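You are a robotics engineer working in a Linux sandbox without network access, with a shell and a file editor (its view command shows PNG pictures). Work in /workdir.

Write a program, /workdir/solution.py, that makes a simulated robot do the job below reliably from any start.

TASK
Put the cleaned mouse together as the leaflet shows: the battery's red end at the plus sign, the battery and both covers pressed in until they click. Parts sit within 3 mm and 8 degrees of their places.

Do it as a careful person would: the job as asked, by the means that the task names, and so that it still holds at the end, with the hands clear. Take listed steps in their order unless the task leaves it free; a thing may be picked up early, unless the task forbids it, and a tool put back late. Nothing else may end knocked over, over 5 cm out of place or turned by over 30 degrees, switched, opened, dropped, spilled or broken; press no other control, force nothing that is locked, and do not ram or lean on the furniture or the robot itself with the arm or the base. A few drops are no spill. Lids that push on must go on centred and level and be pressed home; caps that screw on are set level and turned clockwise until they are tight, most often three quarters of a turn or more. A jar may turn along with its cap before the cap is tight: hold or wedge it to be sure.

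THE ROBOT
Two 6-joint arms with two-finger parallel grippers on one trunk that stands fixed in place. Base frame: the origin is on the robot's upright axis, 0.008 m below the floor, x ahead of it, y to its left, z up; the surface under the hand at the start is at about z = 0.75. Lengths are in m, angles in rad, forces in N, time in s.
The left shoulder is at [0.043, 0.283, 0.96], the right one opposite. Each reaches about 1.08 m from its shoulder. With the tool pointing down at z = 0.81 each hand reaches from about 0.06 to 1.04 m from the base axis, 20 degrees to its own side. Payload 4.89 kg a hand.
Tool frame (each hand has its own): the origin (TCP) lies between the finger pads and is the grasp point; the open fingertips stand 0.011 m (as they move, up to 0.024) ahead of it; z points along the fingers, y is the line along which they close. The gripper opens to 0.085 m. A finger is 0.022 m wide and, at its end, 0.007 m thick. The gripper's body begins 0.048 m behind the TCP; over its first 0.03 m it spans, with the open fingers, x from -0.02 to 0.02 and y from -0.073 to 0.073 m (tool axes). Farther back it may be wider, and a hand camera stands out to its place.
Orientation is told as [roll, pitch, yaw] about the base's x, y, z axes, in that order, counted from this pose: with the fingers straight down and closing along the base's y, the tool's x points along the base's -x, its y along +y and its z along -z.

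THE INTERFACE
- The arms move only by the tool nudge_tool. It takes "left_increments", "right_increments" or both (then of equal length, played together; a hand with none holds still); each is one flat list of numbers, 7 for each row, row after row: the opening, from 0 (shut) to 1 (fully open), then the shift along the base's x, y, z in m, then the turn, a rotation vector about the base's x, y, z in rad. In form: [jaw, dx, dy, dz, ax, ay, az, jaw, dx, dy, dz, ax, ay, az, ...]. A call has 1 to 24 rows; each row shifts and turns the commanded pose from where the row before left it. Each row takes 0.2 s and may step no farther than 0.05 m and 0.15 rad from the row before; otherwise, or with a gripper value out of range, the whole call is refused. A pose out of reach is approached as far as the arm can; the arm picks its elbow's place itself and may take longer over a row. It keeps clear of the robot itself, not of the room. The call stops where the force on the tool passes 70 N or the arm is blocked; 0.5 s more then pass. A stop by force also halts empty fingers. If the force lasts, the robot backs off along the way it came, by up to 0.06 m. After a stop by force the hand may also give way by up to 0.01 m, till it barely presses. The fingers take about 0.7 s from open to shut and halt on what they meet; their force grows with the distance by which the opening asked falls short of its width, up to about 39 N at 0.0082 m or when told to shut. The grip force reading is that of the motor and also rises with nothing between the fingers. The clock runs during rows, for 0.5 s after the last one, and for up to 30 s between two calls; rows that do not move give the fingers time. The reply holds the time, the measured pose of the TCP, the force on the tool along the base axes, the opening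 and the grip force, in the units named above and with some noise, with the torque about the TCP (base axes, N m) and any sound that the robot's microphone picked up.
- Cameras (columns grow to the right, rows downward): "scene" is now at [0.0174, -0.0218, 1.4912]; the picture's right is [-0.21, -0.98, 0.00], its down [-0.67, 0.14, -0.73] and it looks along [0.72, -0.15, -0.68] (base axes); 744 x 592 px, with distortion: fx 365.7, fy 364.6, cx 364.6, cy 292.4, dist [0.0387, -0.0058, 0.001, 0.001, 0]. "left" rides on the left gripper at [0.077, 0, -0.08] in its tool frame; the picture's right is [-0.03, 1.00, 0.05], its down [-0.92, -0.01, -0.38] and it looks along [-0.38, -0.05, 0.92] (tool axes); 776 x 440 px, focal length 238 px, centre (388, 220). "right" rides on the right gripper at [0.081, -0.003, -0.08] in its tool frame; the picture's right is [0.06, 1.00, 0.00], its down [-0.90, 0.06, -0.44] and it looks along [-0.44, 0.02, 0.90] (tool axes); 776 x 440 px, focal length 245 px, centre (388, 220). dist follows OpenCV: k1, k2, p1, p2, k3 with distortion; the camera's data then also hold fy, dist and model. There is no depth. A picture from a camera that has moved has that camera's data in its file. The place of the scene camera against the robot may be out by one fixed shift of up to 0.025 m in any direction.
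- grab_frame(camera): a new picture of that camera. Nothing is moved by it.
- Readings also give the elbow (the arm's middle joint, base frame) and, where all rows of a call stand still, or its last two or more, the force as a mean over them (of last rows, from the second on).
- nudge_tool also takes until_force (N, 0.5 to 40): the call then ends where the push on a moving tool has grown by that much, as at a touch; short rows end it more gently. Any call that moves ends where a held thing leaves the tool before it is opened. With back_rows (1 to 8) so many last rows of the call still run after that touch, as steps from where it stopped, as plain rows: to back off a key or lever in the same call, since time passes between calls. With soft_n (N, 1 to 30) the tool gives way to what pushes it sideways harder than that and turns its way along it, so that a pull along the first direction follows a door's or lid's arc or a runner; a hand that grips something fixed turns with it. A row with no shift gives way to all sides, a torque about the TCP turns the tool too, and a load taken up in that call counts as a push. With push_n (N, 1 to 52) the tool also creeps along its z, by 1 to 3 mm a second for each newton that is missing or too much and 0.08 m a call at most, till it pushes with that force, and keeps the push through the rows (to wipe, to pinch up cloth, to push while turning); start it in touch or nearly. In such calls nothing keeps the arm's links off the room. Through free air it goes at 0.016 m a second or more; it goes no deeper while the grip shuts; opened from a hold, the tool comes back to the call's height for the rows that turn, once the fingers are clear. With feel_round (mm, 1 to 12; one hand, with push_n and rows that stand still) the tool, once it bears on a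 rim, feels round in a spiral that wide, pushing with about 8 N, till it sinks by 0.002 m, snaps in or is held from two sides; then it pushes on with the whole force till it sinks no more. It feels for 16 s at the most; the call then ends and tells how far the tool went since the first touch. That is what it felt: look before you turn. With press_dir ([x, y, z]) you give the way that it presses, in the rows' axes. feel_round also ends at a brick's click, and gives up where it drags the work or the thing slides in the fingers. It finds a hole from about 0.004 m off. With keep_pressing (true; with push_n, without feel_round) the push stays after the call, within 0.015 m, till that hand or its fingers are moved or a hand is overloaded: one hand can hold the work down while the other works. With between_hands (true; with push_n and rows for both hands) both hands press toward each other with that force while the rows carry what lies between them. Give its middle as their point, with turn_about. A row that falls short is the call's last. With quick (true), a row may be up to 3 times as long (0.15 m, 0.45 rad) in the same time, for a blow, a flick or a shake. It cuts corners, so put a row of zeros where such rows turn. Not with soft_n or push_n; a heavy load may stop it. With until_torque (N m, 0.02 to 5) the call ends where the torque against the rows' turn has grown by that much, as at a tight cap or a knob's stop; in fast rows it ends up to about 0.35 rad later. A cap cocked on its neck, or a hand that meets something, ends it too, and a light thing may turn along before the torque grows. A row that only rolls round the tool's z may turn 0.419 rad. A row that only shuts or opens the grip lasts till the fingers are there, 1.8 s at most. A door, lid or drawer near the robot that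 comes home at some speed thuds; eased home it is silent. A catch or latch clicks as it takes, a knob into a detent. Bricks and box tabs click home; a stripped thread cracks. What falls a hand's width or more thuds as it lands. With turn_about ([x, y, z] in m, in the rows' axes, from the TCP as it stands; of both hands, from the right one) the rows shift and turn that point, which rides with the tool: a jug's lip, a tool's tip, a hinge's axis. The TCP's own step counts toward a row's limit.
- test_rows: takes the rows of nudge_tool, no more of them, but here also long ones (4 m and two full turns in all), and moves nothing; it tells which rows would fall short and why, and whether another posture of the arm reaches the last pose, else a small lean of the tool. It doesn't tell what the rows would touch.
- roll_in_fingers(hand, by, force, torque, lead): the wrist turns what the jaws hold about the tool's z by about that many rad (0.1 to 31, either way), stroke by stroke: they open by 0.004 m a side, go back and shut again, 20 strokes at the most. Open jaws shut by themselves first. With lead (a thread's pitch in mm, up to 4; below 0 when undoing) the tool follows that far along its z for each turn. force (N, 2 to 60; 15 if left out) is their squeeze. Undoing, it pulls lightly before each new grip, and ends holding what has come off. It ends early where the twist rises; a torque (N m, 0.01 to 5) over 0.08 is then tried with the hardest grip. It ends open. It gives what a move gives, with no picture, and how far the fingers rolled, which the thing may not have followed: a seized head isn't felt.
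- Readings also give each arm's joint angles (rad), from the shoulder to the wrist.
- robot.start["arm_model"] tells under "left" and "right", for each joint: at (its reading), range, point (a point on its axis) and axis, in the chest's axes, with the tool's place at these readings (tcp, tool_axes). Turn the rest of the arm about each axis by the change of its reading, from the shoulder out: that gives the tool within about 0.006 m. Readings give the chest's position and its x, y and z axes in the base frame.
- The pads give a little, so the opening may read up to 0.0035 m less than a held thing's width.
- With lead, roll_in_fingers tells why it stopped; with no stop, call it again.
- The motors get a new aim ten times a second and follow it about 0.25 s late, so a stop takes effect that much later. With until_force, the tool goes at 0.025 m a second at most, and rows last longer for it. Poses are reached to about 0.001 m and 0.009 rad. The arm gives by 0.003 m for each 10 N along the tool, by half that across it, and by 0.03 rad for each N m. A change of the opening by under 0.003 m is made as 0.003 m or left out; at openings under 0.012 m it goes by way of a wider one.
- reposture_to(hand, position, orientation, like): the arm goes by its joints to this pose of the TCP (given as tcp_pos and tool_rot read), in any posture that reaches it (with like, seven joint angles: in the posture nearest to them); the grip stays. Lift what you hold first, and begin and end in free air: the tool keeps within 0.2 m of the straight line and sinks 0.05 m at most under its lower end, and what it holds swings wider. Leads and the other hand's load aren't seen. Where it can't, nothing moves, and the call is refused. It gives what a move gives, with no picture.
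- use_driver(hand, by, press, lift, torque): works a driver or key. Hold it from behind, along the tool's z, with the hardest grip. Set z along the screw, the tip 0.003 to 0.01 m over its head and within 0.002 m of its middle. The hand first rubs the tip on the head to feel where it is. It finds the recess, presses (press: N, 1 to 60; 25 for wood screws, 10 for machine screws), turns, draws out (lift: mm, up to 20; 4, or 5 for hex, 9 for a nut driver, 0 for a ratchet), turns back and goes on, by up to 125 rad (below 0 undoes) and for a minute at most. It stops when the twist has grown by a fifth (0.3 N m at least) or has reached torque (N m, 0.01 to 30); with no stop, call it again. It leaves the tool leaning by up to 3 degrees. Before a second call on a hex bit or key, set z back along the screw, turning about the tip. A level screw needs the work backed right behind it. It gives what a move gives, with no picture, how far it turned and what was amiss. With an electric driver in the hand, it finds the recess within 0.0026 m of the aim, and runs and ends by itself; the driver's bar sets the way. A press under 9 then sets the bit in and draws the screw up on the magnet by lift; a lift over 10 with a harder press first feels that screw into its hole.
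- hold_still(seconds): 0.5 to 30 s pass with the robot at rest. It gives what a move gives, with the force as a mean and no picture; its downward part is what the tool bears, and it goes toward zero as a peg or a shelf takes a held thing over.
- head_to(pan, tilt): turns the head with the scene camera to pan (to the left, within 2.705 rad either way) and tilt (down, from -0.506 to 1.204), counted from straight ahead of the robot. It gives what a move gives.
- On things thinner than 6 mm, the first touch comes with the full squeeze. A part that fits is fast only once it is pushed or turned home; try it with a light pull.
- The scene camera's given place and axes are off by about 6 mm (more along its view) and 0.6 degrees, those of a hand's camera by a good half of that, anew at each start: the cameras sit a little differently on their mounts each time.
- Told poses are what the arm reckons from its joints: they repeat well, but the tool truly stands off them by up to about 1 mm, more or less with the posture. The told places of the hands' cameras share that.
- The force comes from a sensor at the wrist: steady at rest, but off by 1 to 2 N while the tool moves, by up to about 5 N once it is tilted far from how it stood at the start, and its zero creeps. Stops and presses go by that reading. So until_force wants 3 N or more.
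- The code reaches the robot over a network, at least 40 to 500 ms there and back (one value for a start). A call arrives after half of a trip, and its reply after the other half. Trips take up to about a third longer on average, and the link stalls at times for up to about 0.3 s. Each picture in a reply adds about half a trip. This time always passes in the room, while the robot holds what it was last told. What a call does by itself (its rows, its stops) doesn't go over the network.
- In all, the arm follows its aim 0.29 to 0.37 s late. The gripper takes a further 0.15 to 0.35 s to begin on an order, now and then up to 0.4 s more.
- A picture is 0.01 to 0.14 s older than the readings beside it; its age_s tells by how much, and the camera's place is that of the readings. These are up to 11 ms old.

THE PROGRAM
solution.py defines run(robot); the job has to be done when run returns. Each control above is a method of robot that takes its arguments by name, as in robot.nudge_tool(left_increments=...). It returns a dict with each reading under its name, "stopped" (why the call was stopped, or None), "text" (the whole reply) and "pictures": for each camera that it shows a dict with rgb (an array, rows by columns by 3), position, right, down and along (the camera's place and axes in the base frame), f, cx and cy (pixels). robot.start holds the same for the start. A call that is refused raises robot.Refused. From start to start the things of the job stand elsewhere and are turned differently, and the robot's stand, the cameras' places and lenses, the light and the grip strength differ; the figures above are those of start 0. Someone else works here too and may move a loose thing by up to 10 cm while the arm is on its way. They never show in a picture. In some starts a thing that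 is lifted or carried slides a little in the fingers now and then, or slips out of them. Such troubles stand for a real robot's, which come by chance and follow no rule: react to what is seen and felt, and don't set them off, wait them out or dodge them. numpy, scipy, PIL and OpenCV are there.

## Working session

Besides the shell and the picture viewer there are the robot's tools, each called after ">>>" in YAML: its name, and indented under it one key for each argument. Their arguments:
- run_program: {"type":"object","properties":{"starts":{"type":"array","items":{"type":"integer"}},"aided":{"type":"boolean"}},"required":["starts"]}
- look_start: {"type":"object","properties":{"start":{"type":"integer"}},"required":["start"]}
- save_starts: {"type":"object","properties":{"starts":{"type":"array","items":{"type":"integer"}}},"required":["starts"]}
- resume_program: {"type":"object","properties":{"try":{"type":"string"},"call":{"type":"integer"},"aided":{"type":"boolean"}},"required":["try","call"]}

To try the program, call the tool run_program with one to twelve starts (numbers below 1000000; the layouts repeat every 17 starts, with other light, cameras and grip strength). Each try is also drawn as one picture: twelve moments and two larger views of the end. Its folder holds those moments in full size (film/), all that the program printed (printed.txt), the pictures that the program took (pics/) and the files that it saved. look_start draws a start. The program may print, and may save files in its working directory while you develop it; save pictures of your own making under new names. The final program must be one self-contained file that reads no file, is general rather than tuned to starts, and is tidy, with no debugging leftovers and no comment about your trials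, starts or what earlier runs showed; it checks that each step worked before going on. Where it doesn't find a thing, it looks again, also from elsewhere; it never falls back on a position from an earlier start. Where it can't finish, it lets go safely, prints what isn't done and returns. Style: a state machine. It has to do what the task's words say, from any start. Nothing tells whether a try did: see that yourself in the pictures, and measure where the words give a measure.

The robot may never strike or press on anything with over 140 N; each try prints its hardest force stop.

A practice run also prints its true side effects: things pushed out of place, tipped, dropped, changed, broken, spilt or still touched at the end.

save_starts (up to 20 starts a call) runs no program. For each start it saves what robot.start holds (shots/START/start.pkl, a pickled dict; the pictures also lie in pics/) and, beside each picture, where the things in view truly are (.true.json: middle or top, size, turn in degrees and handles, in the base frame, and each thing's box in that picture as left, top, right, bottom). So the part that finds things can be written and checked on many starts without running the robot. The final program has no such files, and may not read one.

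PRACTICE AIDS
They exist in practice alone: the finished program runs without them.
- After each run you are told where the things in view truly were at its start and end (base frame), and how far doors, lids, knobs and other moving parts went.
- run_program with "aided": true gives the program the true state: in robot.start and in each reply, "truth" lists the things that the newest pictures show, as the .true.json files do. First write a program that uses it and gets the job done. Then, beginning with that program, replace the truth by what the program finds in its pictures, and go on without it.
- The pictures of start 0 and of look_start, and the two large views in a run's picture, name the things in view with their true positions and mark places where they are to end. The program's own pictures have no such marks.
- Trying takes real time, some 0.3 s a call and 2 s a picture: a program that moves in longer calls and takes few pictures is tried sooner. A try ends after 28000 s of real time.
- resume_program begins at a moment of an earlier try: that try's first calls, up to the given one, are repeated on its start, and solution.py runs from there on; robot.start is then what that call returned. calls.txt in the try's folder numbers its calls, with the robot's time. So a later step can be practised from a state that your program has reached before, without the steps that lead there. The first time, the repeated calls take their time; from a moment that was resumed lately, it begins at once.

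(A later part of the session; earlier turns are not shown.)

```bash
cd /workdir && cat src/c_vision*
```

```text
# ---------------------------------------------------------------------------------------------
# Seeing
# ---------------------------------------------------------------------------------------------

# How far a fit may stray from its first guess: three shifts and three turns.
ANYHOW = (0.01, 0.01, 0.01, 0.2, 0.2, 0.2)
LEVEL = (0.01, 0.01, 0.01, 0.003, 0.003, 0.2)
SLIDING = (0.003, 0.003, 0.00003, 0.001, 0.001, 0.05)
HELD_FAST = (0.00015, 0.0003, 0.0005, 0.003, 0.004, 0.005)
SLIPPED = (0.0015, 0.0003, 0.005, 0.003, 0.2, 0.005)


def camera_pose(picture):
    axes = np.c_[picture["right"], picture["down"], picture["along"]]
    return Pose(turn(turn_vector(axes)), picture["position"])


def hues(colours):
    """Log brightness, and log red and blue against green."""
    red, green, blue = np.moveaxis(np.log(np.maximum(colours, np.float32(0.22)) + np.float32(0.08)), -1, 0)
    return np.stack([(red + green + blue) / 3, red - green, blue - green], -1)


class View:
    """One picture of a hand camera, with its colours told as multiples of the mat's."""

    GRID = 4

    def __init__(self, hand, picture, of_load=False):
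        self.hand, self.told = hand, camera_pose(picture)
        self.focal, self.centre = picture["f"], np.array([picture["cx"], picture["cy"]]) - 0.5
        self.size = picture["rgb"].shape[1::-1]
        self.tool = self.told @ hand.mount.inverse()
        self.in_the_way = hand.bodies(self.tool)[:1 if of_load else 2]
        rgb = picture["rgb"].astype(np.float32)
        small = cv2.resize(rgb, None, fx=1 / self.GRID, fy=1 / self.GRID, interpolation=cv2.INTER_AREA)
        grid = small.shape[:2]
        rays = self.rays((np.indices(grid)[::-1].reshape(2, -1).T + 0.5) * self.GRID - 0.5)
        free = cast(self.in_the_way, self.pose.p, rays)[0].reshape(grid) < 0
        free = ndimage.binary_erosion(free, border_value=1)
        self.free = cv2.resize(free.astype(np.uint8), self.size, interpolation=cv2.INTER_NEAREST)
        self.free[[0, -1]] = self.free[:, [0, -1]] = 0
        on_table = in_front(self.meet(rays, TABLE_HEIGHT), -0.12).reshape(grid)
        self.image = rgb / self.mat_colour(small + 1, free, free & on_table)
        self.hues = hues(cv2.GaussianBlur(self.image, (0, 0), 0.7))
        self._likeness = {}

    def mat_colour(self, small, free, likely):
        """The mat's colour as it would show at each pixel: the commonest colour on the table."""
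        sample = small[likely if likely.sum() > 400 else free]
        if len(self.hand.tints) >= 3:
            off = length(unit(sample) - np.median(self.hand.tints, 0))
            sample = sample[off < max(0.025, np.percentile(off, 5) + 1e-6)]
        sample = sample[::len(sample) // 400 + 1]
        marks = hues(sample / sample.mean()) / [0.25, 0.03, 0.03]
        alike = length(marks[:, None] - marks) < 1
        colour = np.median(sample[alike[alike.sum(1).argmax()]], 0)
        self.hand.tints.append(unit(colour))
        weight = (free & (length(hues(small / colour) / [0.45, 0.05, 0.05]) < 1))[..., None]
        blurred = cv2.GaussianBlur(np.dstack([small * weight, weight]), (0, 0), 10)
        return cv2.resize((blurred[..., :3] + 0.03 * colour) / (blurred[..., 3:] + 0.03), self.size)

    @property
    def pose(self):
        return self.told @ self.hand.mount_error

    def project(self, points):
        local = self.pose.local(points)
        return local[..., :2] / np.maximum(local[..., 2:], MM) * self.focal + self.centre

    def rays(self, pixels):
        return unit(np.c_[(pixels - self.centre) / self.focal, np.ones(len(pixels))]) @ self.pose.R.T

    def meet(self, rays, height):
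        """Where rays meet a level plane."""
        eye = self.pose.p
        return eye + rays * ((height - eye[2]) / np.minimum(rays[:, 2:], -1e-3))

    def read(self, layer, pixels):
        column, row = (np.clip(pixels[..., k] + 0.5, 0, self.size[k] - 1).astype(int) for k in (0, 1))
        return layer[row, column]

    def shows(self, points):
        return self.read(self.free, self.project(points)) > 0

    def likeness(self, colour):
        """For each pixel: 1 where it surely has the colour, -1 where surely not, 0 where hidden."""
        def density(paint, glare=0.0):
            sheen, narrowing = np.float32(1.2 * glare), np.float32([1, 1 - glare, 1 - glare])
            misfit = (self.hues - hues(PAINTS[paint] * (1 - glare) + sheen)) / (SPREADS[paint] * narrowing ** 2)
            return np.exp(-0.5 * np.minimum(np.einsum("ijk,ijk->ij", misfit, misfit), 60))

        if colour not in self._likeness:
            own, other = density(colour), density(MAT) + 0.03
            if colour in (RED, ORANGE, GREEN, TEAL):
                own += 0.5 * density(colour, glare=0.35)
            self._likeness[colour] = (own - other) / (own + other) * self.free
        return self._likeness[colour]

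    def without(self, colour, bodies):
        """The picture with a colour blanked out wherever known bodies account for it."""
        likeness, known = self.likeness(colour), np.zeros_like(self.free)
        rows, columns = np.nonzero(likeness > 0)
        expected = cast(bodies, self.pose.p, self.rays(np.c_[columns, rows]))[1]
        known[rows, columns] = np.isin(expected, (colour, UNSURE))
        known = ndimage.maximum_filter(known, 5 if self.hand.calibrated else 21)
        view = copy.copy(self)
        view._likeness = {**self._likeness, colour: np.where(known, np.minimum(likeness, 0), likeness)}
        return view

    def blobs(self, colour):
        """Rays to the patches of a colour, and the solid angle of each."""
        mask = (self.likeness(colour) > 0).astype(np.uint8)
        _, _, stats, centres = cv2.connectedComponentsWithStats(mask)
        rays = self.rays(centres[1:])
        return rays, stats[1:, cv2.CC_STAT_AREA] * (rays @ self.pose.R[:, 2]) ** 3 / self.focal ** 2

    def overlap(self, body, rotations, places, count=400):
        """For many poses of a body: the area that shows its colours, less the area that doesn't."""
        points, normals, colours, area = body.shape.skin(count)
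        pose = self.pose
        rotations = (pose.R.T @ rotations).astype(np.float32).transpose(0, 2, 1)
        places = pose.local(places).astype(np.float32)[:, None]
        total = np.zeros(len(places))
        for colour in set(colours) - {UNSURE}:
            local = (points[colours == colour] * body.scale).astype(np.float32) @ rotations + places
            facing = -np.einsum("npk,npk->np", normals[colours == colour].astype(np.float32) @ rotations, local)
            pixels = local[..., :2] * (self.focal / np.maximum(local[..., 2:], MM)) + self.centre
            total += (np.maximum(facing, 0) * self.read(self.likeness(colour), pixels)).sum(1)
        distances = length(places[:, 0])
        return total * area * distances.mean() ** 2 / distances ** 3

    def explained(self, body, others, steps=48):
        """Like overlap, for one pose, leaving out all that the body itself or others hide."""
        pixels = np.clip(self.project(body.corners), 0, self.size)
        cell = np.ptp(pixels, axis=0) / steps
        pixels = pixels.min(0) + (np.indices((steps, steps)).reshape(2, -1).T + 0.5) * cell
        owners, colours = cast([body, *others], self.pose.p, self.rays(pixels))
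        colours[owners != 0] = UNSURE
        cells = sum(self.read(self.likeness(colour), pixels[colours == colour]).sum()
                    for colour in set(colours) - {UNSURE})
        middle = self.pose.local(body.middle)
        return cells * cell.prod() * middle[2] ** 3 / length(middle) / self.focal ** 2

    def outline(self, body, others):
        """Samples of the body's visible colour edges: points, pixels, normals and colour steps."""
        shape = body.shape
        eye = body.pose.local(self.pose.p) / body.scale
        start, end = shape.corners[shape.ends.T]
        facing = np.einsum("ekj,ej->ek", shape.sides, eye - start) > 0
        spacing = max(1.5 * length(eye - shape.middle) / self.focal, shape.radius / 40)
        edge, part = shape.along_edges((facing[:, 0] != facing[:, 1]) | (facing[:, 0] & shape.sharp), spacing)
        along = end[edge] - start[edge]
        points = body.world(start[edge] + along * part[:, None])
        pixels = self.project(points)
        normals = unit(self.project(points + 1e-5 * unit(along) @ body.pose.R.T) - pixels)[:, ::-1] * [-1, 1]
        beside = np.vstack([pixels + normals * offset for offset in (-1.3, -0.08, 0.08, 1.3)])
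        colours = cast([body, *self.in_the_way, *others], self.pose.p, self.rays(beside))[1].reshape(4, -1)
        steps = PAINTS[colours[2]] - PAINTS[colours[1]]
        clear = ((colours[0] == colours[1]) & (colours[2] == colours[3]) & (colours != UNSURE).all(0)
                 & (length(steps) > 0.2) & ((pixels > 4) & (pixels < np.subtract(self.size, 5))).all(1))
        return points[clear], pixels[clear], normals[clear], steps[clear]

    def find_edges(self, pixels, normals, steps, reach):
        """How far along its normal each colour step is really found, and how clearly (0 to 1)."""
        offsets = np.arange(-reach - 2, reach + 2.01, 0.5)
        lines = pixels[:, None] + normals[:, None] * offsets[:, None]
        aside = normals[:, None, ::-1] * [0.8, -0.8]
        profiles = sum(cv2.remap(self.image, (lines + k * aside).astype(np.float32), None, cv2.INTER_LINEAR,
                                 borderMode=cv2.BORDER_REPLICATE) for k in (-1, 0, 1)) / 3
        weights = steps - 0.8 * steps.mean(1, keepdims=True)
        weights /= (weights * steps).sum(1, keepdims=True)
        slopes = 2 * ndimage.gaussian_filter1d(np.einsum("nsc,nc->ns", profiles, weights), 1.4, order=1)
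        peak = np.argmax((slopes * np.exp(-0.5 * (offsets / reach) ** 2))[:, 4:-4], 1) + 4
        before, at, after = (slopes[np.arange(len(peak)), peak + k] for k in (-1, 0, 1))
        fraction = np.clip(0.5 * (before - after) / np.minimum(before - 2 * at + after, -1e-6), -1, 1)
        return offsets[peak] + 0.5 * fraction, np.clip(at / 0.15, 0, 1)

    def slide(self, body, reach):
        """The shift in pixels that lays the body's colours best over the picture's."""
        shifts = np.array(list(itertools.product(np.arange(-reach, reach + 1, 2.0), repeat=2)))
        pose = self.pose
        places = body.pose.p + shifts @ pose.R.T[:2] * pose.local(body.middle)[2] / self.focal
        overlap = self.overlap(body, np.tile(body.pose.R, (len(places), 1, 1)), places, 1500)
        return shifts[np.argmax(overlap - 1e-9 * length(shifts))]

    def equations(self, body, others, reach):
        """Edge misses, their weights, and how they follow the body's pose, the mount and the scale."""
        points, pixels, normals, steps = self.outline(body, others)
        if not len(points):
            return np.zeros(0), np.zeros(0), np.zeros((0, 14))
        shift = self.slide(body, reach) if reach > 8 else np.zeros(2)
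        reach = min(reach, 8)
        misses, clearness = self.find_edges(pixels + shift, normals, steps, reach)
        local, arms = self.pose.local(points), points - body.pose.p
        in_camera = np.c_[normals, -(normals * local[:, :2]).sum(1) / local[:, 2]] * (self.focal / local[:, 2:])
        in_world = in_camera @ self.pose.R.T
        slopes = np.c_[in_world, np.cross(arms, in_world), -in_camera, -np.cross(local, in_camera),
                       (arms * in_world).sum(1) / body.scale, unit(steps).sum(1) / np.sqrt(3)]
        return misses + normals @ shift, clearness ** 2 / (1 + (misses / (0.3 * reach)) ** 2), slopes

    def support(self, body, others):
        """For each sample of the body's outline, how well the picture bears it out (0 to 1)."""
        _, pixels, normals, steps = self.outline(body, others)
        if not len(pixels):
            return np.zeros(0)
        misses, clearness = self.find_edges(pixels, normals, steps, 3)
        return np.minimum(2 * clearness, 1) * np.exp(-0.5 * misses ** 2)


def normal_equations(body, views, others, reach):
    misses, weights, slopes = (np.concatenate(column) for column in
                               zip(*(view.equations(body, others, reach) for view in views)))
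    return slopes.T @ (slopes * weights[:, None]), slopes.T @ (weights * misses)


def refine(body, views, others, spreads=ANYHOW, reaches=(6, 4, 3, 2), axes=np.eye(3), growth=1e-6):
    """Fit a body's edges to the pictures. The spreads tell how far it may be from where it is thought."""
    both_axes, free = np.kron(np.eye(2), axes), [0, 1, 2, 3, 4, 5, 12]
    prior, start = np.diag(np.power([*spreads, growth], -2.0)), body
    prior[:6, :6] = both_axes @ prior[:6, :6] @ both_axes.T
    for reach in reaches:
        matrix, pull = normal_equations(body, views, others, reach)
        strayed = np.r_[start.pose.step_to(body.pose), body.scale - start.scale]
        step = np.linalg.solve(matrix[np.ix_(free, free)] + prior, pull[free] - prior @ strayed)
        body = Body(body.shape, body.pose.stepped(step), body.scale + step[6])
    return body


def fit_camera(body, views, others, spreads, growth):
    """Fit a body, its size and the true place of one hand's camera together."""
    hand = views[0].hand
    spreads = [*spreads, 0.002, 0.002, 0.003, 0.004, 0.004, 0.004, growth, 0.2]
    prior, total = np.diag(np.power(spreads, -2.0)), np.zeros(14)
    hand.mount_error = Pose()
    for reach in (24, 12, 6, 4, 3, 2, 2, 2):
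        matrix, pull = normal_equations(body, views, others, reach)
        step = np.linalg.solve(matrix + prior, pull - prior @ total)
        total[:13] += step[:13]  # the last unknown only takes up how light bleeds over dark
        body = Body(body.shape, body.pose.stepped(step), body.scale + step[12])
        hand.mount_error = Pose().stepped(total[6:12])
    return body


def support(body, views, others=()):
    """How well the worst of the pictures that show the body bears it out (0 to 1)."""
    marks = [view.support(body, others) for view in views]
    most = max(map(len, marks))
    return min((each.mean() for each in marks if len(each) > max(8, most / 4)), default=0.0)


def sightings(views, colour, area, low, high):
    """Places between two heights where several pictures show a patch of a colour, likeliest first."""
    eyes, rays, fits, owners = [], [], [], []
    for index, view in enumerate(views):
        directions, angles = view.blobs(colour)
        places = view.meet(directions, (low + high) / 2)
        misfit = np.log(angles * length(places - view.pose.p) ** 2 / area)
        for ray, size in zip(*(each[in_front(places) & (abs(misfit) < 1.5)] for each in (directions, misfit))):
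            eyes.append(view.pose.p)
            rays.append(ray)
            fits.append(np.exp(-0.5 * size ** 2))
            owners.append(index)
    if not rays:
        return []
    eyes, rays, fits, owners = map(np.array, (eyes, rays, fits, owners))
    across = np.eye(3) - rays[:, :, None] * rays[:, None]
    pulls = np.einsum("nij,nj->ni", across, eyes)
    a, b = np.nonzero((owners[:, None] < owners) | np.eye(len(rays), dtype=bool))
    level = 1e-3 * np.outer(Z, Z)
    places = np.linalg.solve(across[a] + across[b] + level,
                             (pulls[a] + pulls[b] + level[2] * (low + high) / 2)[..., None])[..., 0]
    places = places[in_front(places) & (places[:, 2] > low) & (places[:, 2] < high)]
    slack = 0.004 + 0.2 * np.sqrt(area)
    votes = fits * np.exp(-0.5 * (length(np.cross(places[:, None] - eyes, rays)) / slack) ** 2)
    shown = sum(view.shows(places) for view in views)
    found = []
    while len(places) and len(found) < 8:
        tally = sum(votes[:, owners == index].max(1) for index in set(owners)) - 0.2 * shown
        best = tally.argmax()
        if tally[best] < 0.05:
            break
        found.append(places[best])
        votes[:, votes[best] > 0.1 * fits] = 0
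    return found


@functools.lru_cache(maxsize=None)
def orientations(lies_flat):
    """Orientations to try: the upright ones, and an even spread of all others."""
    steps = np.arange(90) + 0.5
    heights, around = 1 - 2 * steps / len(steps), steps * np.pi * (3 - np.sqrt(5))
    ups = np.c_[np.sqrt(1 - heights ** 2)[:, None] * np.c_[np.cos(around), np.sin(around)], heights]
    return np.vstack([spins(Z, 72), *(spins(Z, 20) @ turn_onto(up, Z) for up in ups if not lies_flat)])


def merit(body, views, others):
    """How much of the pictures a body explains, by its areas and by its edges."""
    area = np.mean([view.explained(body, others) for view in views])
    edges = np.concatenate([view.support(body, others) for view in views])
    return np.sqrt(max(area, 0)) * (edges.mean() if len(edges) else 0)


def recognise(kind, scale, place, views, table, slack, others, growth, guesses):
    """The best fit of a thing whose colour shows at a place, however it lies, and the fit's merit."""
    body = Body(kind.shape, Pose(), scale)
    rim = kind.shape.corners[ConvexHull(kind.shape.corners).vertices] * scale

    def plausibility(rotations, places):
        lowest = ((rotations[:, 2] @ rim.T).min(1) + places[:, 2] - table) / slack
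        on_table = np.exp(-0.5 * lowest ** 2)
        return 1 + 0.05 * on_table * (1 + (rotations[:, 2, 2] > 0.995)) + 0.1 * np.clip(lowest + 1, -5, 0)

    def score(rotations, places):
        overlap = sum(view.overlap(body, rotations, places) for view in views)
        return overlap + abs(overlap) * (plausibility(rotations, places) - 1)

    def likeliest(rotations, scores, count):
        """The best distinct orientations, with some upright ones always among them."""
        order, kept = np.argsort(-scores), []
        for group, most in ((order[rotations[order, 2, 2] > 0.97], 2 + count // 5), (order, count)):
            for index in group[:20 * most]:
                if len(kept) < most and all(kind.angle(rotations[index], rotations[k]) > 0.4 for k in kept):
                    kept.append(index)
        return kept

    rotations = orientations(kind.lies_flat)
    if kind is LEAFLET:
        rotations = rotations[rotations[:, 0, 0] > 0.7]
    rotations = rotations[likeliest(rotations, score(rotations, place - rotations @ kind.heart * scale), 24)]
    hearts, count = np.tile(place, (len(rotations), 1)), len(rotations)
    random = np.random.default_rng(0)
    for size in (1, 0.8, 0.6, 0.4, 0.3, 0.2):
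        jolts = random.normal(0, size, (40, 6)) * (np.arange(40) > 0)[:, None]
        turns = turn(jolts[:, 3:] * 0.12 * (Z if kind.lies_flat else 1))[:, None] @ rotations
        moved = hearts + jolts[:, None, :3] * (MM + 0.05 * np.sqrt(kind.patch_area))
        scores = score(turns.reshape(-1, 3, 3), (moved - turns @ kind.heart * scale).reshape(-1, 3))
        best = scores.reshape(-1, count).argmax(0), np.arange(count)
        rotations, hearts, scores = turns[best], moved[best], scores.reshape(-1, count)[best]
    spreads = LEVEL if kind.lies_flat else ANYHOW
    fits = [refine(body.at(Pose(rotations[k], hearts[k] - rotations[k] @ kind.heart * scale)), views, others,
                   spreads, (8, 8, 6, 4, 3, 2), growth=growth)
            for k in likeliest(rotations, scores, 2 if kind.lies_flat else 6)]
    fits += [refine(guess, views, others, spreads, reaches, growth=growth)
             for guess in guesses for reaches in ((4, 3, 2), (16, 8, 6, 4, 3, 2))]
    merits = [merit(fit, views, others) * plausibility(fit.pose.R[None], fit.pose.p[None])[0] for fit in fits]
    return fits[np.argmax(merits)], max(merits)
```

```bash
cd /workdir && cat src/d_robot.py src/e_scene.py
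```

```text
# ---------------------------------------------------------------------------------------------
# The robot
# ---------------------------------------------------------------------------------------------

class Arm:
    """Kinematics of one arm: a turntable, three parallel hinges, a wrist bend and a wrist roll."""

    JOINTS = [0, 1, 3, 4, 5, 6]

    def __init__(self, model, chest):
        self.at = np.array(model["at"])[self.JOINTS]
        self.limits = np.array(model["range"])[self.JOINTS]
        self.points = np.array(model["point"])[self.JOINTS] + chest
        self.axes = unit(np.array(model["axis"])[self.JOINTS])
        self.tool = Pose(turn(turn_vector(np.transpose(model["tool_axes"]))), model["tcp"] + chest)
        self.shoulder = self.points[0]

    def pose(self, joints):
        pose = Pose()
        for point, rotation in zip(self.points, turn(self.axes * (joints - self.at)[:, None])):
            pose = pose @ Pose(rotation, point - rotation @ point)
        return pose @ self.tool

    def joints(self, poses):
        """Joint angles for an array of poses, in the posture of the start.

        They are not finite where a pose is out of reach or would bring the wrist down on the table.
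        """
        def angle_about(axis, a, b):
            return np.arctan2(np.cross(a, b) @ axis, (a * b).sum(-1) - (a @ axis) * (b @ axis))

        def flat(v):
            return v - np.multiply.outer(v @ hinge, hinge)

        points, axes = self.points, self.axes
        hinge, bend_axis, roll_axis = axes[1], axes[4], axes[5]
        home = points[5] + roll_axis * ((points[4] - points[5]) @ roll_axis)
        rotations = poses.R @ self.tool.R.T
        wrist = poses.p + rotations @ (home - self.tool.p) - points[0]
        upper, lower = flat(points[2] - points[1]), flat(points[3] - points[2])
        with np.errstate(invalid="ignore"):
            aside = np.arccos((home - points[0]) @ hinge / length(wrist[:, :2]))
            swing = angle_about(Z, hinge, wrist) - aside * np.sign(angle_about(Z, hinge, home - points[0]))
            back = turn(np.outer(-swing, Z))
            rotations, wrist = back @ rotations, np.einsum("nij,nj->ni", back, wrist) + points[0]
            pointing = rotations @ roll_axis
            bend = np.arcsin(pointing @ hinge) - np.arcsin(roll_axis @ hinge)
            bend *= np.sign(np.cross(bend_axis, roll_axis) @ hinge)
            pitch = angle_about(hinge, roll_axis, pointing)
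            pitched = turn(np.outer(pitch, hinge))
            roll = angle_about(roll_axis, np.einsum("nji,nj->ni", rotations, pitched @ bend_axis), bend_axis)
            forearm_end = wrist + pitched @ (points[3] - home)
            span = flat(forearm_end - points[1])
            folded = angle_about(hinge, upper, lower)
            cosine = (length(span) ** 2 - upper @ upper - lower @ lower) / (2 * length(upper) * length(lower))
            elbow = np.sign(folded) * np.arccos(cosine) - folded
        stretched = upper + np.outer(np.cos(elbow), lower) + np.outer(np.sin(elbow), np.cross(hinge, lower))
        lift = angle_about(hinge, stretched, span)
        senses = np.r_[np.sign([axes[0] @ Z, 1, axes[2] @ hinge, axes[3] @ hinge]), 1, 1]
        joints = self.at + senses * np.c_[wrap(swing), lift, elbow, pitch - lift - elbow, bend, roll]
        joints[:, 5] = wrap(joints[:, 5])
        joints[forearm_end[:, 2] < TABLE_HEIGHT + 0.085] = np.nan
        return joints

    def strain(self, poses):
        """How awkward each of an array of poses is; infinite where it is not safely reached."""
        tilt = np.arccos(np.clip(-poses.R[..., 2, 2], -1, 1))
        steep, result = tilt < STEEPEST_TILT, np.full(tilt.shape, np.inf)
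        if steep.any():
            joints = self.joints(poses[steep])
            elbow, bend, roll = joints.T[[2, 4, 5]]
            inside = ((joints > self.limits[:, 0] + 0.12) & (joints < self.limits[:, 1] - 0.12)).all(1)
            cost = 3 * tilt[steep] + 6 * np.maximum(0.65 - elbow, 0) + 0.05 * abs(roll) + np.maximum(abs(roll) - 2.6, 0)
            result[steep] = np.where(inside & (elbow > 0.35) & (np.sin(bend) > 0.4), cost, np.inf)
        return result

    def distance(self, points):
        """The level distance from the shoulder."""
        return length((points - self.shoulder)[..., :2])

    def outward(self, point):
        return unit((point - self.shoulder) * [1, 1, 0])


class Blocked(Exception):
    """A move through free air was stopped."""


class Hand:
    """One arm with its gripper and its camera."""

    MOST_ROWS = 24

    def __init__(self, robot, name):
        self.robot, self.name = robot, name
        self.arm = Arm(robot.start["arm_model"][name], np.array(robot.start["chest position"]))
        self.side = np.sign(self.arm.shoulder[1])
        self.clicks = 0  # catches heard to take, less those heard to let go
        self.note(robot.start)
        self.aim, self.jaw = self.pose, min(self.gap, FULL_GAP)
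        self.mount, self.mount_readings = self.pose.inverse() @ camera_pose(robot.start["pictures"][name]), 1
        self.mount_error, self.calibrated = Pose(), False
        self.tints = []
        self.load, self.load_width = None, 0.0  # the body in the fingers, in the tool's frame

    def note(self, reply):
        rotation = Rotation.from_euler("xyz", reply[f"{self.name}_tool_rot"]).as_matrix()
        self.pose = Pose(rotation @ TOOL_DOWN, reply[f"{self.name}_tcp_pos"])
        self.gap = reply[f"{self.name}_finger_gap"]
        self.force = np.array(reply[f"{self.name}_contact_force"])
        self.joints = np.array(reply[f"{self.name}_joint angles"])[Arm.JOINTS]
        self.listen(reply)

    def listen(self, reply):
        sounds = " ".join(re.findall(r"heard:.*", reply["text"]))
        self.clicks += len(re.findall("snap|click", sounds)) - sounds.count("pop")

    def bodies(self, pose):
        """The gripper and its load, as they would stand at a pose."""
        return [gripper(pose, self.gap), *([self.load.at(pose @ self.load.pose)] if self.load else [])]

    def picture(self):
        """A new picture. Each one also adds to the mean of the camera's told place on the tool."""
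        reply = self.robot.grab_frame(camera=self.name)
        self.listen(reply)
        picture = reply["pictures"][self.name]
        change = self.mount.step_to(self.pose.inverse() @ camera_pose(picture))
        if length(change[:3]) < 1.5 * MM:
            self.mount_readings += 1
            self.mount = self.mount.stepped(change / self.mount_readings)
        return picture

    def look(self):
        return View(self, self.picture())

    def follow(self, poses, step=0.045, **options):
        """Go through the poses in straight lines; a repeated pose is a pause. Tells of a stop."""
        rows, previous = [], self.aim
        for pose in poses:
            change = previous.step_to(pose)
            count = int(max(1, np.ceil(length(change[:3]) / step), np.ceil(length(change[3:]) / 0.145)))
            rows += [[self.jaw / FULL_GAP, *(change / count)]] * count
            previous = pose
        for first in range(0, len(rows), self.MOST_ROWS):
            numbers = np.ravel(rows[first:first + self.MOST_ROWS]).tolist()
            reply = self.robot.nudge_tool(**{f"{self.name}_increments": numbers}, **options)
            self.note(reply)
            if reply["stopped"]:
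                self.aim = self.pose
                return reply["stopped"]
        self.aim = previous
        return None

    def glide(self, poses, step=0.045):
        """Follow poses through free air and come to rest."""
        stopped = self.follow([*poses, poses[-1]], step)
        if stopped:
            raise Blocked(stopped)
        miss = self.aim.step_to(self.pose)
        self.aim = self.aim.stepped(miss * (0.3 if length(miss[:3]) < 1.5 * MM else 1.0))

    def settle(self, goal):
        """Go straight to a pose and take out what the joints' friction leaves over."""
        self.glide([goal], 0.02)
        for _ in range(4):
            miss = self.pose.step_to(goal)
            if length(miss[:3] * [1, 1, 0.3]) < 0.45 * MM and length(miss[3:]) < 0.008:
                break
            self.glide([self.aim.stepped(0.7 * miss)])

    def feel(self, shift, force, step=MM):
        """Move slowly by a shift, or until the push has grown by a force. Tells whether it was stopped."""
        goal = self.aim.shifted(shift)
        return bool(self.follow([goal, goal], step, until_force=force))

    def open_to(self, gap):
        self.jaw = float(np.clip(gap, 0, FULL_GAP))
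        self.follow([self.aim, self.aim])

    def swing(self, start, goal):
        """Poses between two poses, with every joint turning evenly."""
        ends = self.arm.joints(Pose.stack([start, goal]))
        if not np.isfinite(ends[0]).all():
            ends[0] = self.joints
        if not np.isfinite(ends[1]).all():
            raise Blocked("out of reach")
        count = int(max(length(ends[1] - ends[0]) / 0.14, length(goal.p - start.p) / 0.04)) + 1
        return [self.arm.pose(joints) for joints in np.linspace(*ends, count + 1)[1:-1]]


# ---------------------------------------------------------------------------------------------
# What is where
# ---------------------------------------------------------------------------------------------

class Scene:
    """The table and the things on it, as last seen. Parts in their seats ride with the base."""

    def __init__(self):
        self.table, self.scale, self.measured = TABLE_HEIGHT, 1.0, False
        self.things = {}
        self.lost = {LEAFLET, BASE, REST, *PARTS}
        self.seated = ()
        self.spread = np.zeros((0, 3))  # where things have stood, so where there is table

    @property
    def loose(self):
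        return [part for part in PARTS if part not in self.seated]

    def note(self, kind, body):
        self.things[kind] = body
        self.lost.discard(kind)
        self.spread = np.vstack([self.spread, body.corners[body.corners[:, 2] < body.bottom + 2 * MM]])

    def others(self, *kinds):
        return [body for kind, body in self.things.items() if kind not in kinds]

    def looks(self, kind):
        return base_with(self.seated) if kind is BASE else kind

    def seat(self, kind):
        """A part as it would sit in the base."""
        return Body(kind.shape, self.things[BASE].pose @ Pose(p=kind.seat * self.scale), self.scale)

    def set_seated(self, kind, seated):
        self.seated = tuple(part for part in PARTS if (seated if part is kind else part in self.seated))
        self.things[BASE] = Body(self.looks(BASE).shape, self.things[BASE].pose, self.scale)
        if seated:
            self.things.pop(kind, None)
        else:
            self.things[kind] = self.seat(kind)

    def places(self, kind, views):
        """Where the pictures show a thing's colour, other than on things that have it too."""
        looks = self.looks(kind)
        slack = 0.005 if self.measured and all(view.hand.calibrated for view in views) else 0.03
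        low, high = (looks.heart[2] - 0.01, looks.heart[2] + 0.01) if kind.lies_flat else (0, 0.04)
        places = sightings(views, looks.colour, looks.patch_area * self.scale ** 2,
                           self.table + low - slack, self.table + high + slack)
        for other, body in self.things.items():
            if other is LEAFLET and kind is not LEAFLET:
                margin = max(2.5 * MM, 0.4 * np.sqrt(looks.patch_area))
            elif other is not kind and (kind is RECEIVER or (other is BASE and kind.colour in body.shape.colours)):
                margin = 2.5 * MM
            else:
                continue
            places = [place for place in places if body.distance(place[None], 0.05) > margin]
        return places

    def fit_at(self, kind, place, views, others):
        """The best fit of a thing at a place, and the fit's merit."""
        looks, sized = self.looks(kind), self.measured and kind is not LEAFLET
        slack = 2 * MM if self.measured and views[0].hand.calibrated else 0.02
        known = [body for each, body in self.things.items()
                 if each is kind and length(body.world(looks.heart) - place) < 0.02]
        fits = [recognise(looks, scale, place, views, self.table, slack, others, 1e-6 if sized else 0.05, known)
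                for scale in ((self.scale,) if sized else (0.94, 1.0, 1.06))]
        return max(fits, key=lambda fit: fit[1])

    def find(self, kind, views, doubted=()):
        """The best fit of a thing in the pictures, how many show it, and how well they bear it out."""
        views = [view.without(self.looks(kind).colour, self.others(kind, *self.lost)) for view in views]
        lookalikes = [part for part in COVERS if kind in COVERS and part not in (kind, *self.seated)]
        others, places = self.others(kind, *lookalikes), self.places(kind, views)[:4]
        if kind in self.things:
            last_seen = self.things[kind].world(self.looks(kind).heart)
            places = [last_seen] * all(length(place - last_seen) > 0.02 for place in places) + places
        best = (0.0, None, [])
        for place in places:
            showing = sorted((view for view in views if view.shows(place)), key=lambda v: length(v.pose.p - place))
            near = max(([view for view in showing if view.hand is each.hand][:4] for each in showing), default=[],
                       key=lambda group: sum(length(view.pose.p - place) ** -2 for view in group))
            if near:
                body, worth = self.fit_at(kind, place, near, others)
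                rank = worth * (1 if len(near) > 1 else 0.7) * 0.3 ** sum(length(place - p) < 0.025 for p in doubted)
                if rank > best[0] and all(self.fit_at(each, place, near, others)[1] < worth for each in lookalikes):
                    best = (rank, body, near)
        _, body, near = best
        return body, len(near), support(body, near, others) if body else 0.0

    def update_around(self, kind, views):
        """Measure a thing's neighbours too, and follow any that were moved."""
        centre = self.things[kind].middle
        for other, known in list(self.things.items()):
            shown = sum(view.shows(known.middle) for view in views)
            if other not in (kind, LEAFLET) and shown > 1 and known.distance(centre[None], 0.2) < 0.15:
                body, count, backing = self.find(other, views)
                if count > 1 and backing > (0.45 if length(body.middle - known.middle) < 0.015 else 0.6):
                    self.things[other] = body

    def is_still_there(self, kind, view):
        """Whether one picture fails to show that a thing has moved."""
        body, others = self.things[kind], self.others(kind)
        if len(view.support(body, others)) < 15:
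            return True
        fit = refine(body, [view], others, SLIDING, (4, 3, 2))
        return support(fit, [view], others) > 0.4 and length(fit.middle - body.middle) < 2 * MM

    def has_risen(self, kind, view, shift):
        """Whether a picture shows a thing shifted by so much rather than where it was."""
        body, others = self.things[kind], self.others(kind)
        stayed, risen = (support(refine(guess, [view], others, SLIDING, (4, 3, 2)), [view], others)
                         for guess in (body, body.at(body.pose.shifted(shift))))
        return risen > max(stayed, 0.3)

    def is_in_seat(self, kind, body, height):
        """Whether a part lies squarely in its seat, standing no more than a height above it."""
        seat = self.seat(kind)
        off = body.middle - seat.middle
        return length(off[:2]) < 2 * MM and off[2] < height and kind.angle(body.pose.R, seat.pose.R) < 0.12

    def inspect(self, kind, views):
        """A seated part as the pictures show it, and how well they bear it out."""
        rest = Body(base_with(tuple(part for part in self.seated if part is not kind)).shape,
                    self.things[BASE].pose, self.scale)
        others = [rest, *self.others(BASE)]
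        body = refine(self.seat(kind), views, others, np.multiply(ANYHOW, 0.1), (4, 3, 2))
        return body, support(body, views, others)
```

```bash
cd /workdir && cat src/f_plan.py
```

```text
# ---------------------------------------------------------------------------------------------
# Planning
# ---------------------------------------------------------------------------------------------

EASY_REACH = 0.8


class Plan(typing.NamedTuple):
    """How one hand takes a thing and where it puts it."""
    cost: float
    hand: Hand
    tool: Pose  # where the tool takes the thing
    opening: float
    width: float
    grasp: Pose  # the tool in the frame of the goal
    goal: Pose
    seating: bool


@functools.lru_cache(maxsize=None)
def grasps(kind, scale):
    """All the ways to hold a thing: tool poses in its frame, widths and costs."""
    found = []
    for pinch in kind.pinches:
        width, point = pinch.width * MM * scale, np.multiply(pinch.point, MM * scale)
        for sign, spin, offset, depth in itertools.product(
                (1, -1), spins(pinch.axis, 48), (0, 4, -4, 7.5, -7.5), pinch.depths):
            closing, pointing = sign * pinch.axis, -spin[:, 2]
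            axes = np.c_[np.cross(closing, pointing), closing, pointing]
            pose = Pose(axes, point + axes @ [offset * MM, 0, depth * MM * scale - tip_reach(width)])
            found.append((pose, width, pinch.cost + 0.02 * offset ** 2 + 0.5 * (pinch.depths[0] - depth)))
    poses, widths, costs = zip(*found)
    return Pose.stack(poses), np.array(widths), np.array(costs)


def release_gap(width):
    return max(width + 3.5 * MM, 12.5 * MM)


def cheapest(bounds, judge, most=None):
    """The best of judge's (cost, ...) answers, given a lower bound of the cost for each index."""
    best = None
    for index in np.argsort(bounds)[:most]:
        if bounds[index] >= (best[0] if best else np.inf):
            break
        answer = judge(index)
        if answer and answer[0] < (best[0] if best else np.inf):
            best = answer
    return best


class Planner:
    """Finds grasps, viewpoints and routes that the arms reach and that keep clear of the scene."""

    def __init__(self, scene):
        self.scene = scene

    def rise_needed(self, hand, pose):
        """How far a pose lies below the height at which the hand passes over everything."""
        tops = [self.scene.table + 0.035, *(body.top for body in self.scene.others(LEAFLET))]
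        lowest = min(body.bottom for body in [*hand.bodies(pose), gripper(pose, hand.jaw)])
        return max(tops) + (0.012 if hand.calibrated else 0.025) - lowest

    def near_leaflet(self, hand, pose):
        leaflet = [body for kind, body in self.scene.things.items() if kind is LEAFLET]
        return any(body.clearance(leaflet, 0.03) < 0.025 for body in hand.bodies(pose))

    def route(self, hand, goal):
        def freed(pose):
            pose = pose.shifted(Z * max(0, self.rise_needed(hand, pose)))
            while self.near_leaflet(hand, pose):
                pose = pose.shifted(-0.005 * X)
            return pose

        return [*map(freed, [hand.aim, *hand.swing(hand.aim, goal), goal]), goal]

    def viewpoint(self, hand, rotation, target, slant, distance=0.11):
        """The lowest safe pose from which the camera sees a target at a slant to the tool's axis."""
        pose, sight = Pose(rotation, target - rotation @ hand.mount.p), rotation @ [*slant, 1]
        return pose.shifted(-sight * max(distance, self.rise_needed(hand, pose) / max(-sight[2], 0.1)))

    def close_looks(self, hand, target, like, distance=0.11):
        """Three viewpoints round a target, with the tool turned as nearly like a rotation as may be."""
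        def judge(index):
            poses = [self.viewpoint(hand, rotations[index], target, slant, distance)
                     for slant in ((-0.05, -0.42), (-0.3, 0), (-0.05, 0.42))]
            if not any(self.near_leaflet(hand, pose) for pose in poses):
                height = max((pose @ hand.mount).p[2] for pose in poses) - target[2]
                return turns[index] + hand.arm.strain(Pose.stack(poses)).max() + 30 * max(height - 0.16, 0), poses

        hinge = np.cross(hand.arm.outward(target), Z)
        rotations = [like, *(turn(hinge * lean) @ spin @ TOOL_DOWN
                             for lean in (0, 0.25, 0.5, 0.75) for spin in spins(Z, 12))]
        turns = 0.5 * length(turn_vector(rotations @ like.T))
        best = cheapest(turns, judge)
        return best[1] if best else []

    def varied_looks(self, hand, target, count=8):
        """Viewpoints that differ as much as may be in roll, in tilt and in where they show a target."""
        tilts = [np.eye(3), *turn(0.5 * spins(Z, 8)[:, 0])]
        slants = itertools.cycle([(-0.15, 0), (-0.1, 0.55), (-0.35, 0), (-0.1, -0.55), (0, 0)])
        poses, traits = [], []
        for (tilt, spin), slant in zip(itertools.product(tilts, spins(Z, 12)), slants):
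            pose = self.viewpoint(hand, tilt @ spin @ TOOL_DOWN, target, slant)
            if hand.arm.strain(pose[None])[0] < np.inf and not self.near_leaflet(hand, pose):
                poses.append(pose)
                traits.append(np.r_[pose.R[:, 0], 2 * pose.R[2], slant])
        chosen, novelty = [], np.full(len(poses), np.inf)
        while len(chosen) < min(count, len(poses)):
            chosen.append(novelty.argmax())
            novelty = np.minimum(novelty, length(traits - traits[chosen[-1]]))
        return sorted((poses[index] for index in chosen), key=lambda pose: hand.arm.joints(pose[None])[0, 5])

    def crowding(self, tool, gap, bodies, floor, least):
        """The cost of the gripper coming near bodies; infinite if nearer than least, or on the table."""
        body = gripper(tool, gap)
        if (body.corners[:, 2] + 0.1 * np.minimum(body.shape.corners[:, 2], 0)).min() < floor + 0.6 * MM:
            return np.inf
        room = body.clearance(bodies, least + 2 * MM) - least
        return np.inf if room < 0 else 0.5 * (2 - room / MM) ** 2

    def free_spots(self, kind, body, hands, count=4):
        """Roomy spots of the table between the things, within easy reach of the hands."""
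        scene = self.scene
        cells = np.array(list(itertools.product(np.arange(0.55, 0.95, 0.015), np.arange(-0.6, 0.6, 0.015),
                                                [scene.table + 0.008])))
        edges = ConvexHull(scene.spread[:, :2], qhull_options="QJ").equations
        outside = (cells[:, :2] @ edges[:, :2].T + edges[:, 2]).max(1)
        room = np.min([other.distance(cells, 0.2) for other in scene.others(kind)], 0) - body.radius
        cost = (300 * np.maximum(outside + 0.01 + body.radius, 0) + 60 * np.maximum(0.055 - room, 0)
                + length(cells - body.middle) + np.where(room < 0.012, np.inf, 0)
                + sum(50 * np.maximum(hand.arm.distance(cells) - EASY_REACH, 0) for hand in hands))
        spots = []
        while len(spots) < count and cost.min() < np.inf:
            spots.append((cells[cost.argmin()], cost.min()))
            cost[length(cells - spots[-1][0]) < 0.04] = np.inf
        return [(spot, cost - spots[0][1]) for spot, cost in spots]

    def resting_goals(self, kind, body, hands):
        """Poses on the table for a thing, with costs: best upright, else with its top toward the robot."""
        rotation = kind.uprightest(body.pose).R
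        righting = turn_vector(turn_onto(rotation[:, 2], Z))
        shares = (1, 0.85, 0.7, 0.5, 0) if length(righting) > 0.4 else (1,)
        goals = []
        for (spot, cost), share, spin in itertools.product(self.free_spots(kind, body, hands), shares, spins(Z, 12)):
            turned = body.at(Pose(spin @ turn(righting * share) @ rotation))
            place = [*(spot - turned.middle)[:2], self.scene.table - turned.bottom]
            cost += 20 * (1 - share) * length(righting) + 5 * turned.pose.R[:, 2] @ hands[-1].arm.outward(spot)
            goals.append((Pose(turned.pose.R, place), cost + 0.2 * (1 - spin[0, 0])))
        return goals

    def transfer(self, kind, body, hand, goals, seating):
        """The cheapest way for a hand to bring a thing, held or not, to one of some goals with costs."""
        scene, others = self.scene, self.scene.others(kind)
        twins = Pose(kind.twins(48), np.zeros((len(kind.twins(48)), 3)))
        if hand.load:
            holds = twins @ hand.load.pose.inverse()
            widths, costs = np.full(len(holds.p), hand.load_width), np.zeros(len(holds.p))
            taking = costs[:, None]
        else:
            holds, widths, costs = grasps(kind, scene.scale)
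            takes = (body.pose @ twins)[None] @ holds[:, None]
            taking = hand.arm.strain(takes)
        care = 2 if seating else 1
        puts = Pose.stack([pose for pose, _ in goals])[None] @ holds[:, None]
        putting = np.full(puts.p.shape[:2], np.inf)
        taken = taking.min(1) < np.inf
        putting[taken] = care * (hand.arm.strain(puts[taken]) + costs[taken, None]) + [cost for _, cost in goals]
        floor = np.clip(body.bottom, scene.table - 3 * MM, scene.table)

        def take(hold, twin):
            if hand.load:
                return 0.0, hand.pose, hand.gap
            tool, width = takes[hold, twin], widths[hold]
            cost = taking[hold, twin] + self.crowding(tool, width, others, floor, 0.3 * MM)
            if cost < np.inf and gripper(tool, width).clearance([body], MM) > -0.5 * MM:
                extras = np.array([0.0, 0.5, 1.5])
                openings = np.minimum(width + np.array([20, 12, 6]) * MM, FULL_GAP)
                return cheapest(cost + extras, lambda k: (
                    cost + extras[k] + self.crowding(tool, openings[k], others, floor, 0.3 * MM), tool, openings[k]))

        def put(hold, goal):
            tool, width = puts[hold, goal], widths[hold]
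            cost = putting[hold, goal] + self.crowding(tool, width, others, scene.table, -0.3 * MM)
            if cost < np.inf and self.crowding(tool, release_gap(width), others, scene.table, -2 * MM) < np.inf:
                return cost, goals[goal][0]

        def judge(hold):
            first = cheapest(taking[hold], functools.partial(take, hold), 6)
            second = first and cheapest(putting[hold], functools.partial(put, hold), 6)
            if second:
                return Plan(first[0] + second[0], hand, *first[1:], widths[hold], holds[hold], second[1], seating)

        return cheapest(taking.min(1) + putting.min(1), judge)

    def pressing(self, kind, hand):
        """The cost and the pose at which the fingertips would just touch a part that is home."""
        seat, gap = self.scene.seat(kind), kind.press.gap * MM
        rolls = spins(Z, 2 if gap else 4)
        tools = seat.pose @ Pose(rolls @ TOOL_DOWN, np.tile([*kind.press.point, 0], (len(rolls), 1)) * MM * seat.scale)
        tools = tools.shifted(Z * (seat.top + tip_reach(gap) - tools.p[0, 2]))
        costs = hand.arm.strain(tools) + 0.1 * length(turn_vector(tools.R @ hand.pose.R.T))
        tool = tools[costs.argmin()]
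        for _ in range(4):
            tool = tool.shifted(-Z * gripper(tool, gap).clearance([seat], 0.02))
        return costs.min(), tool
```

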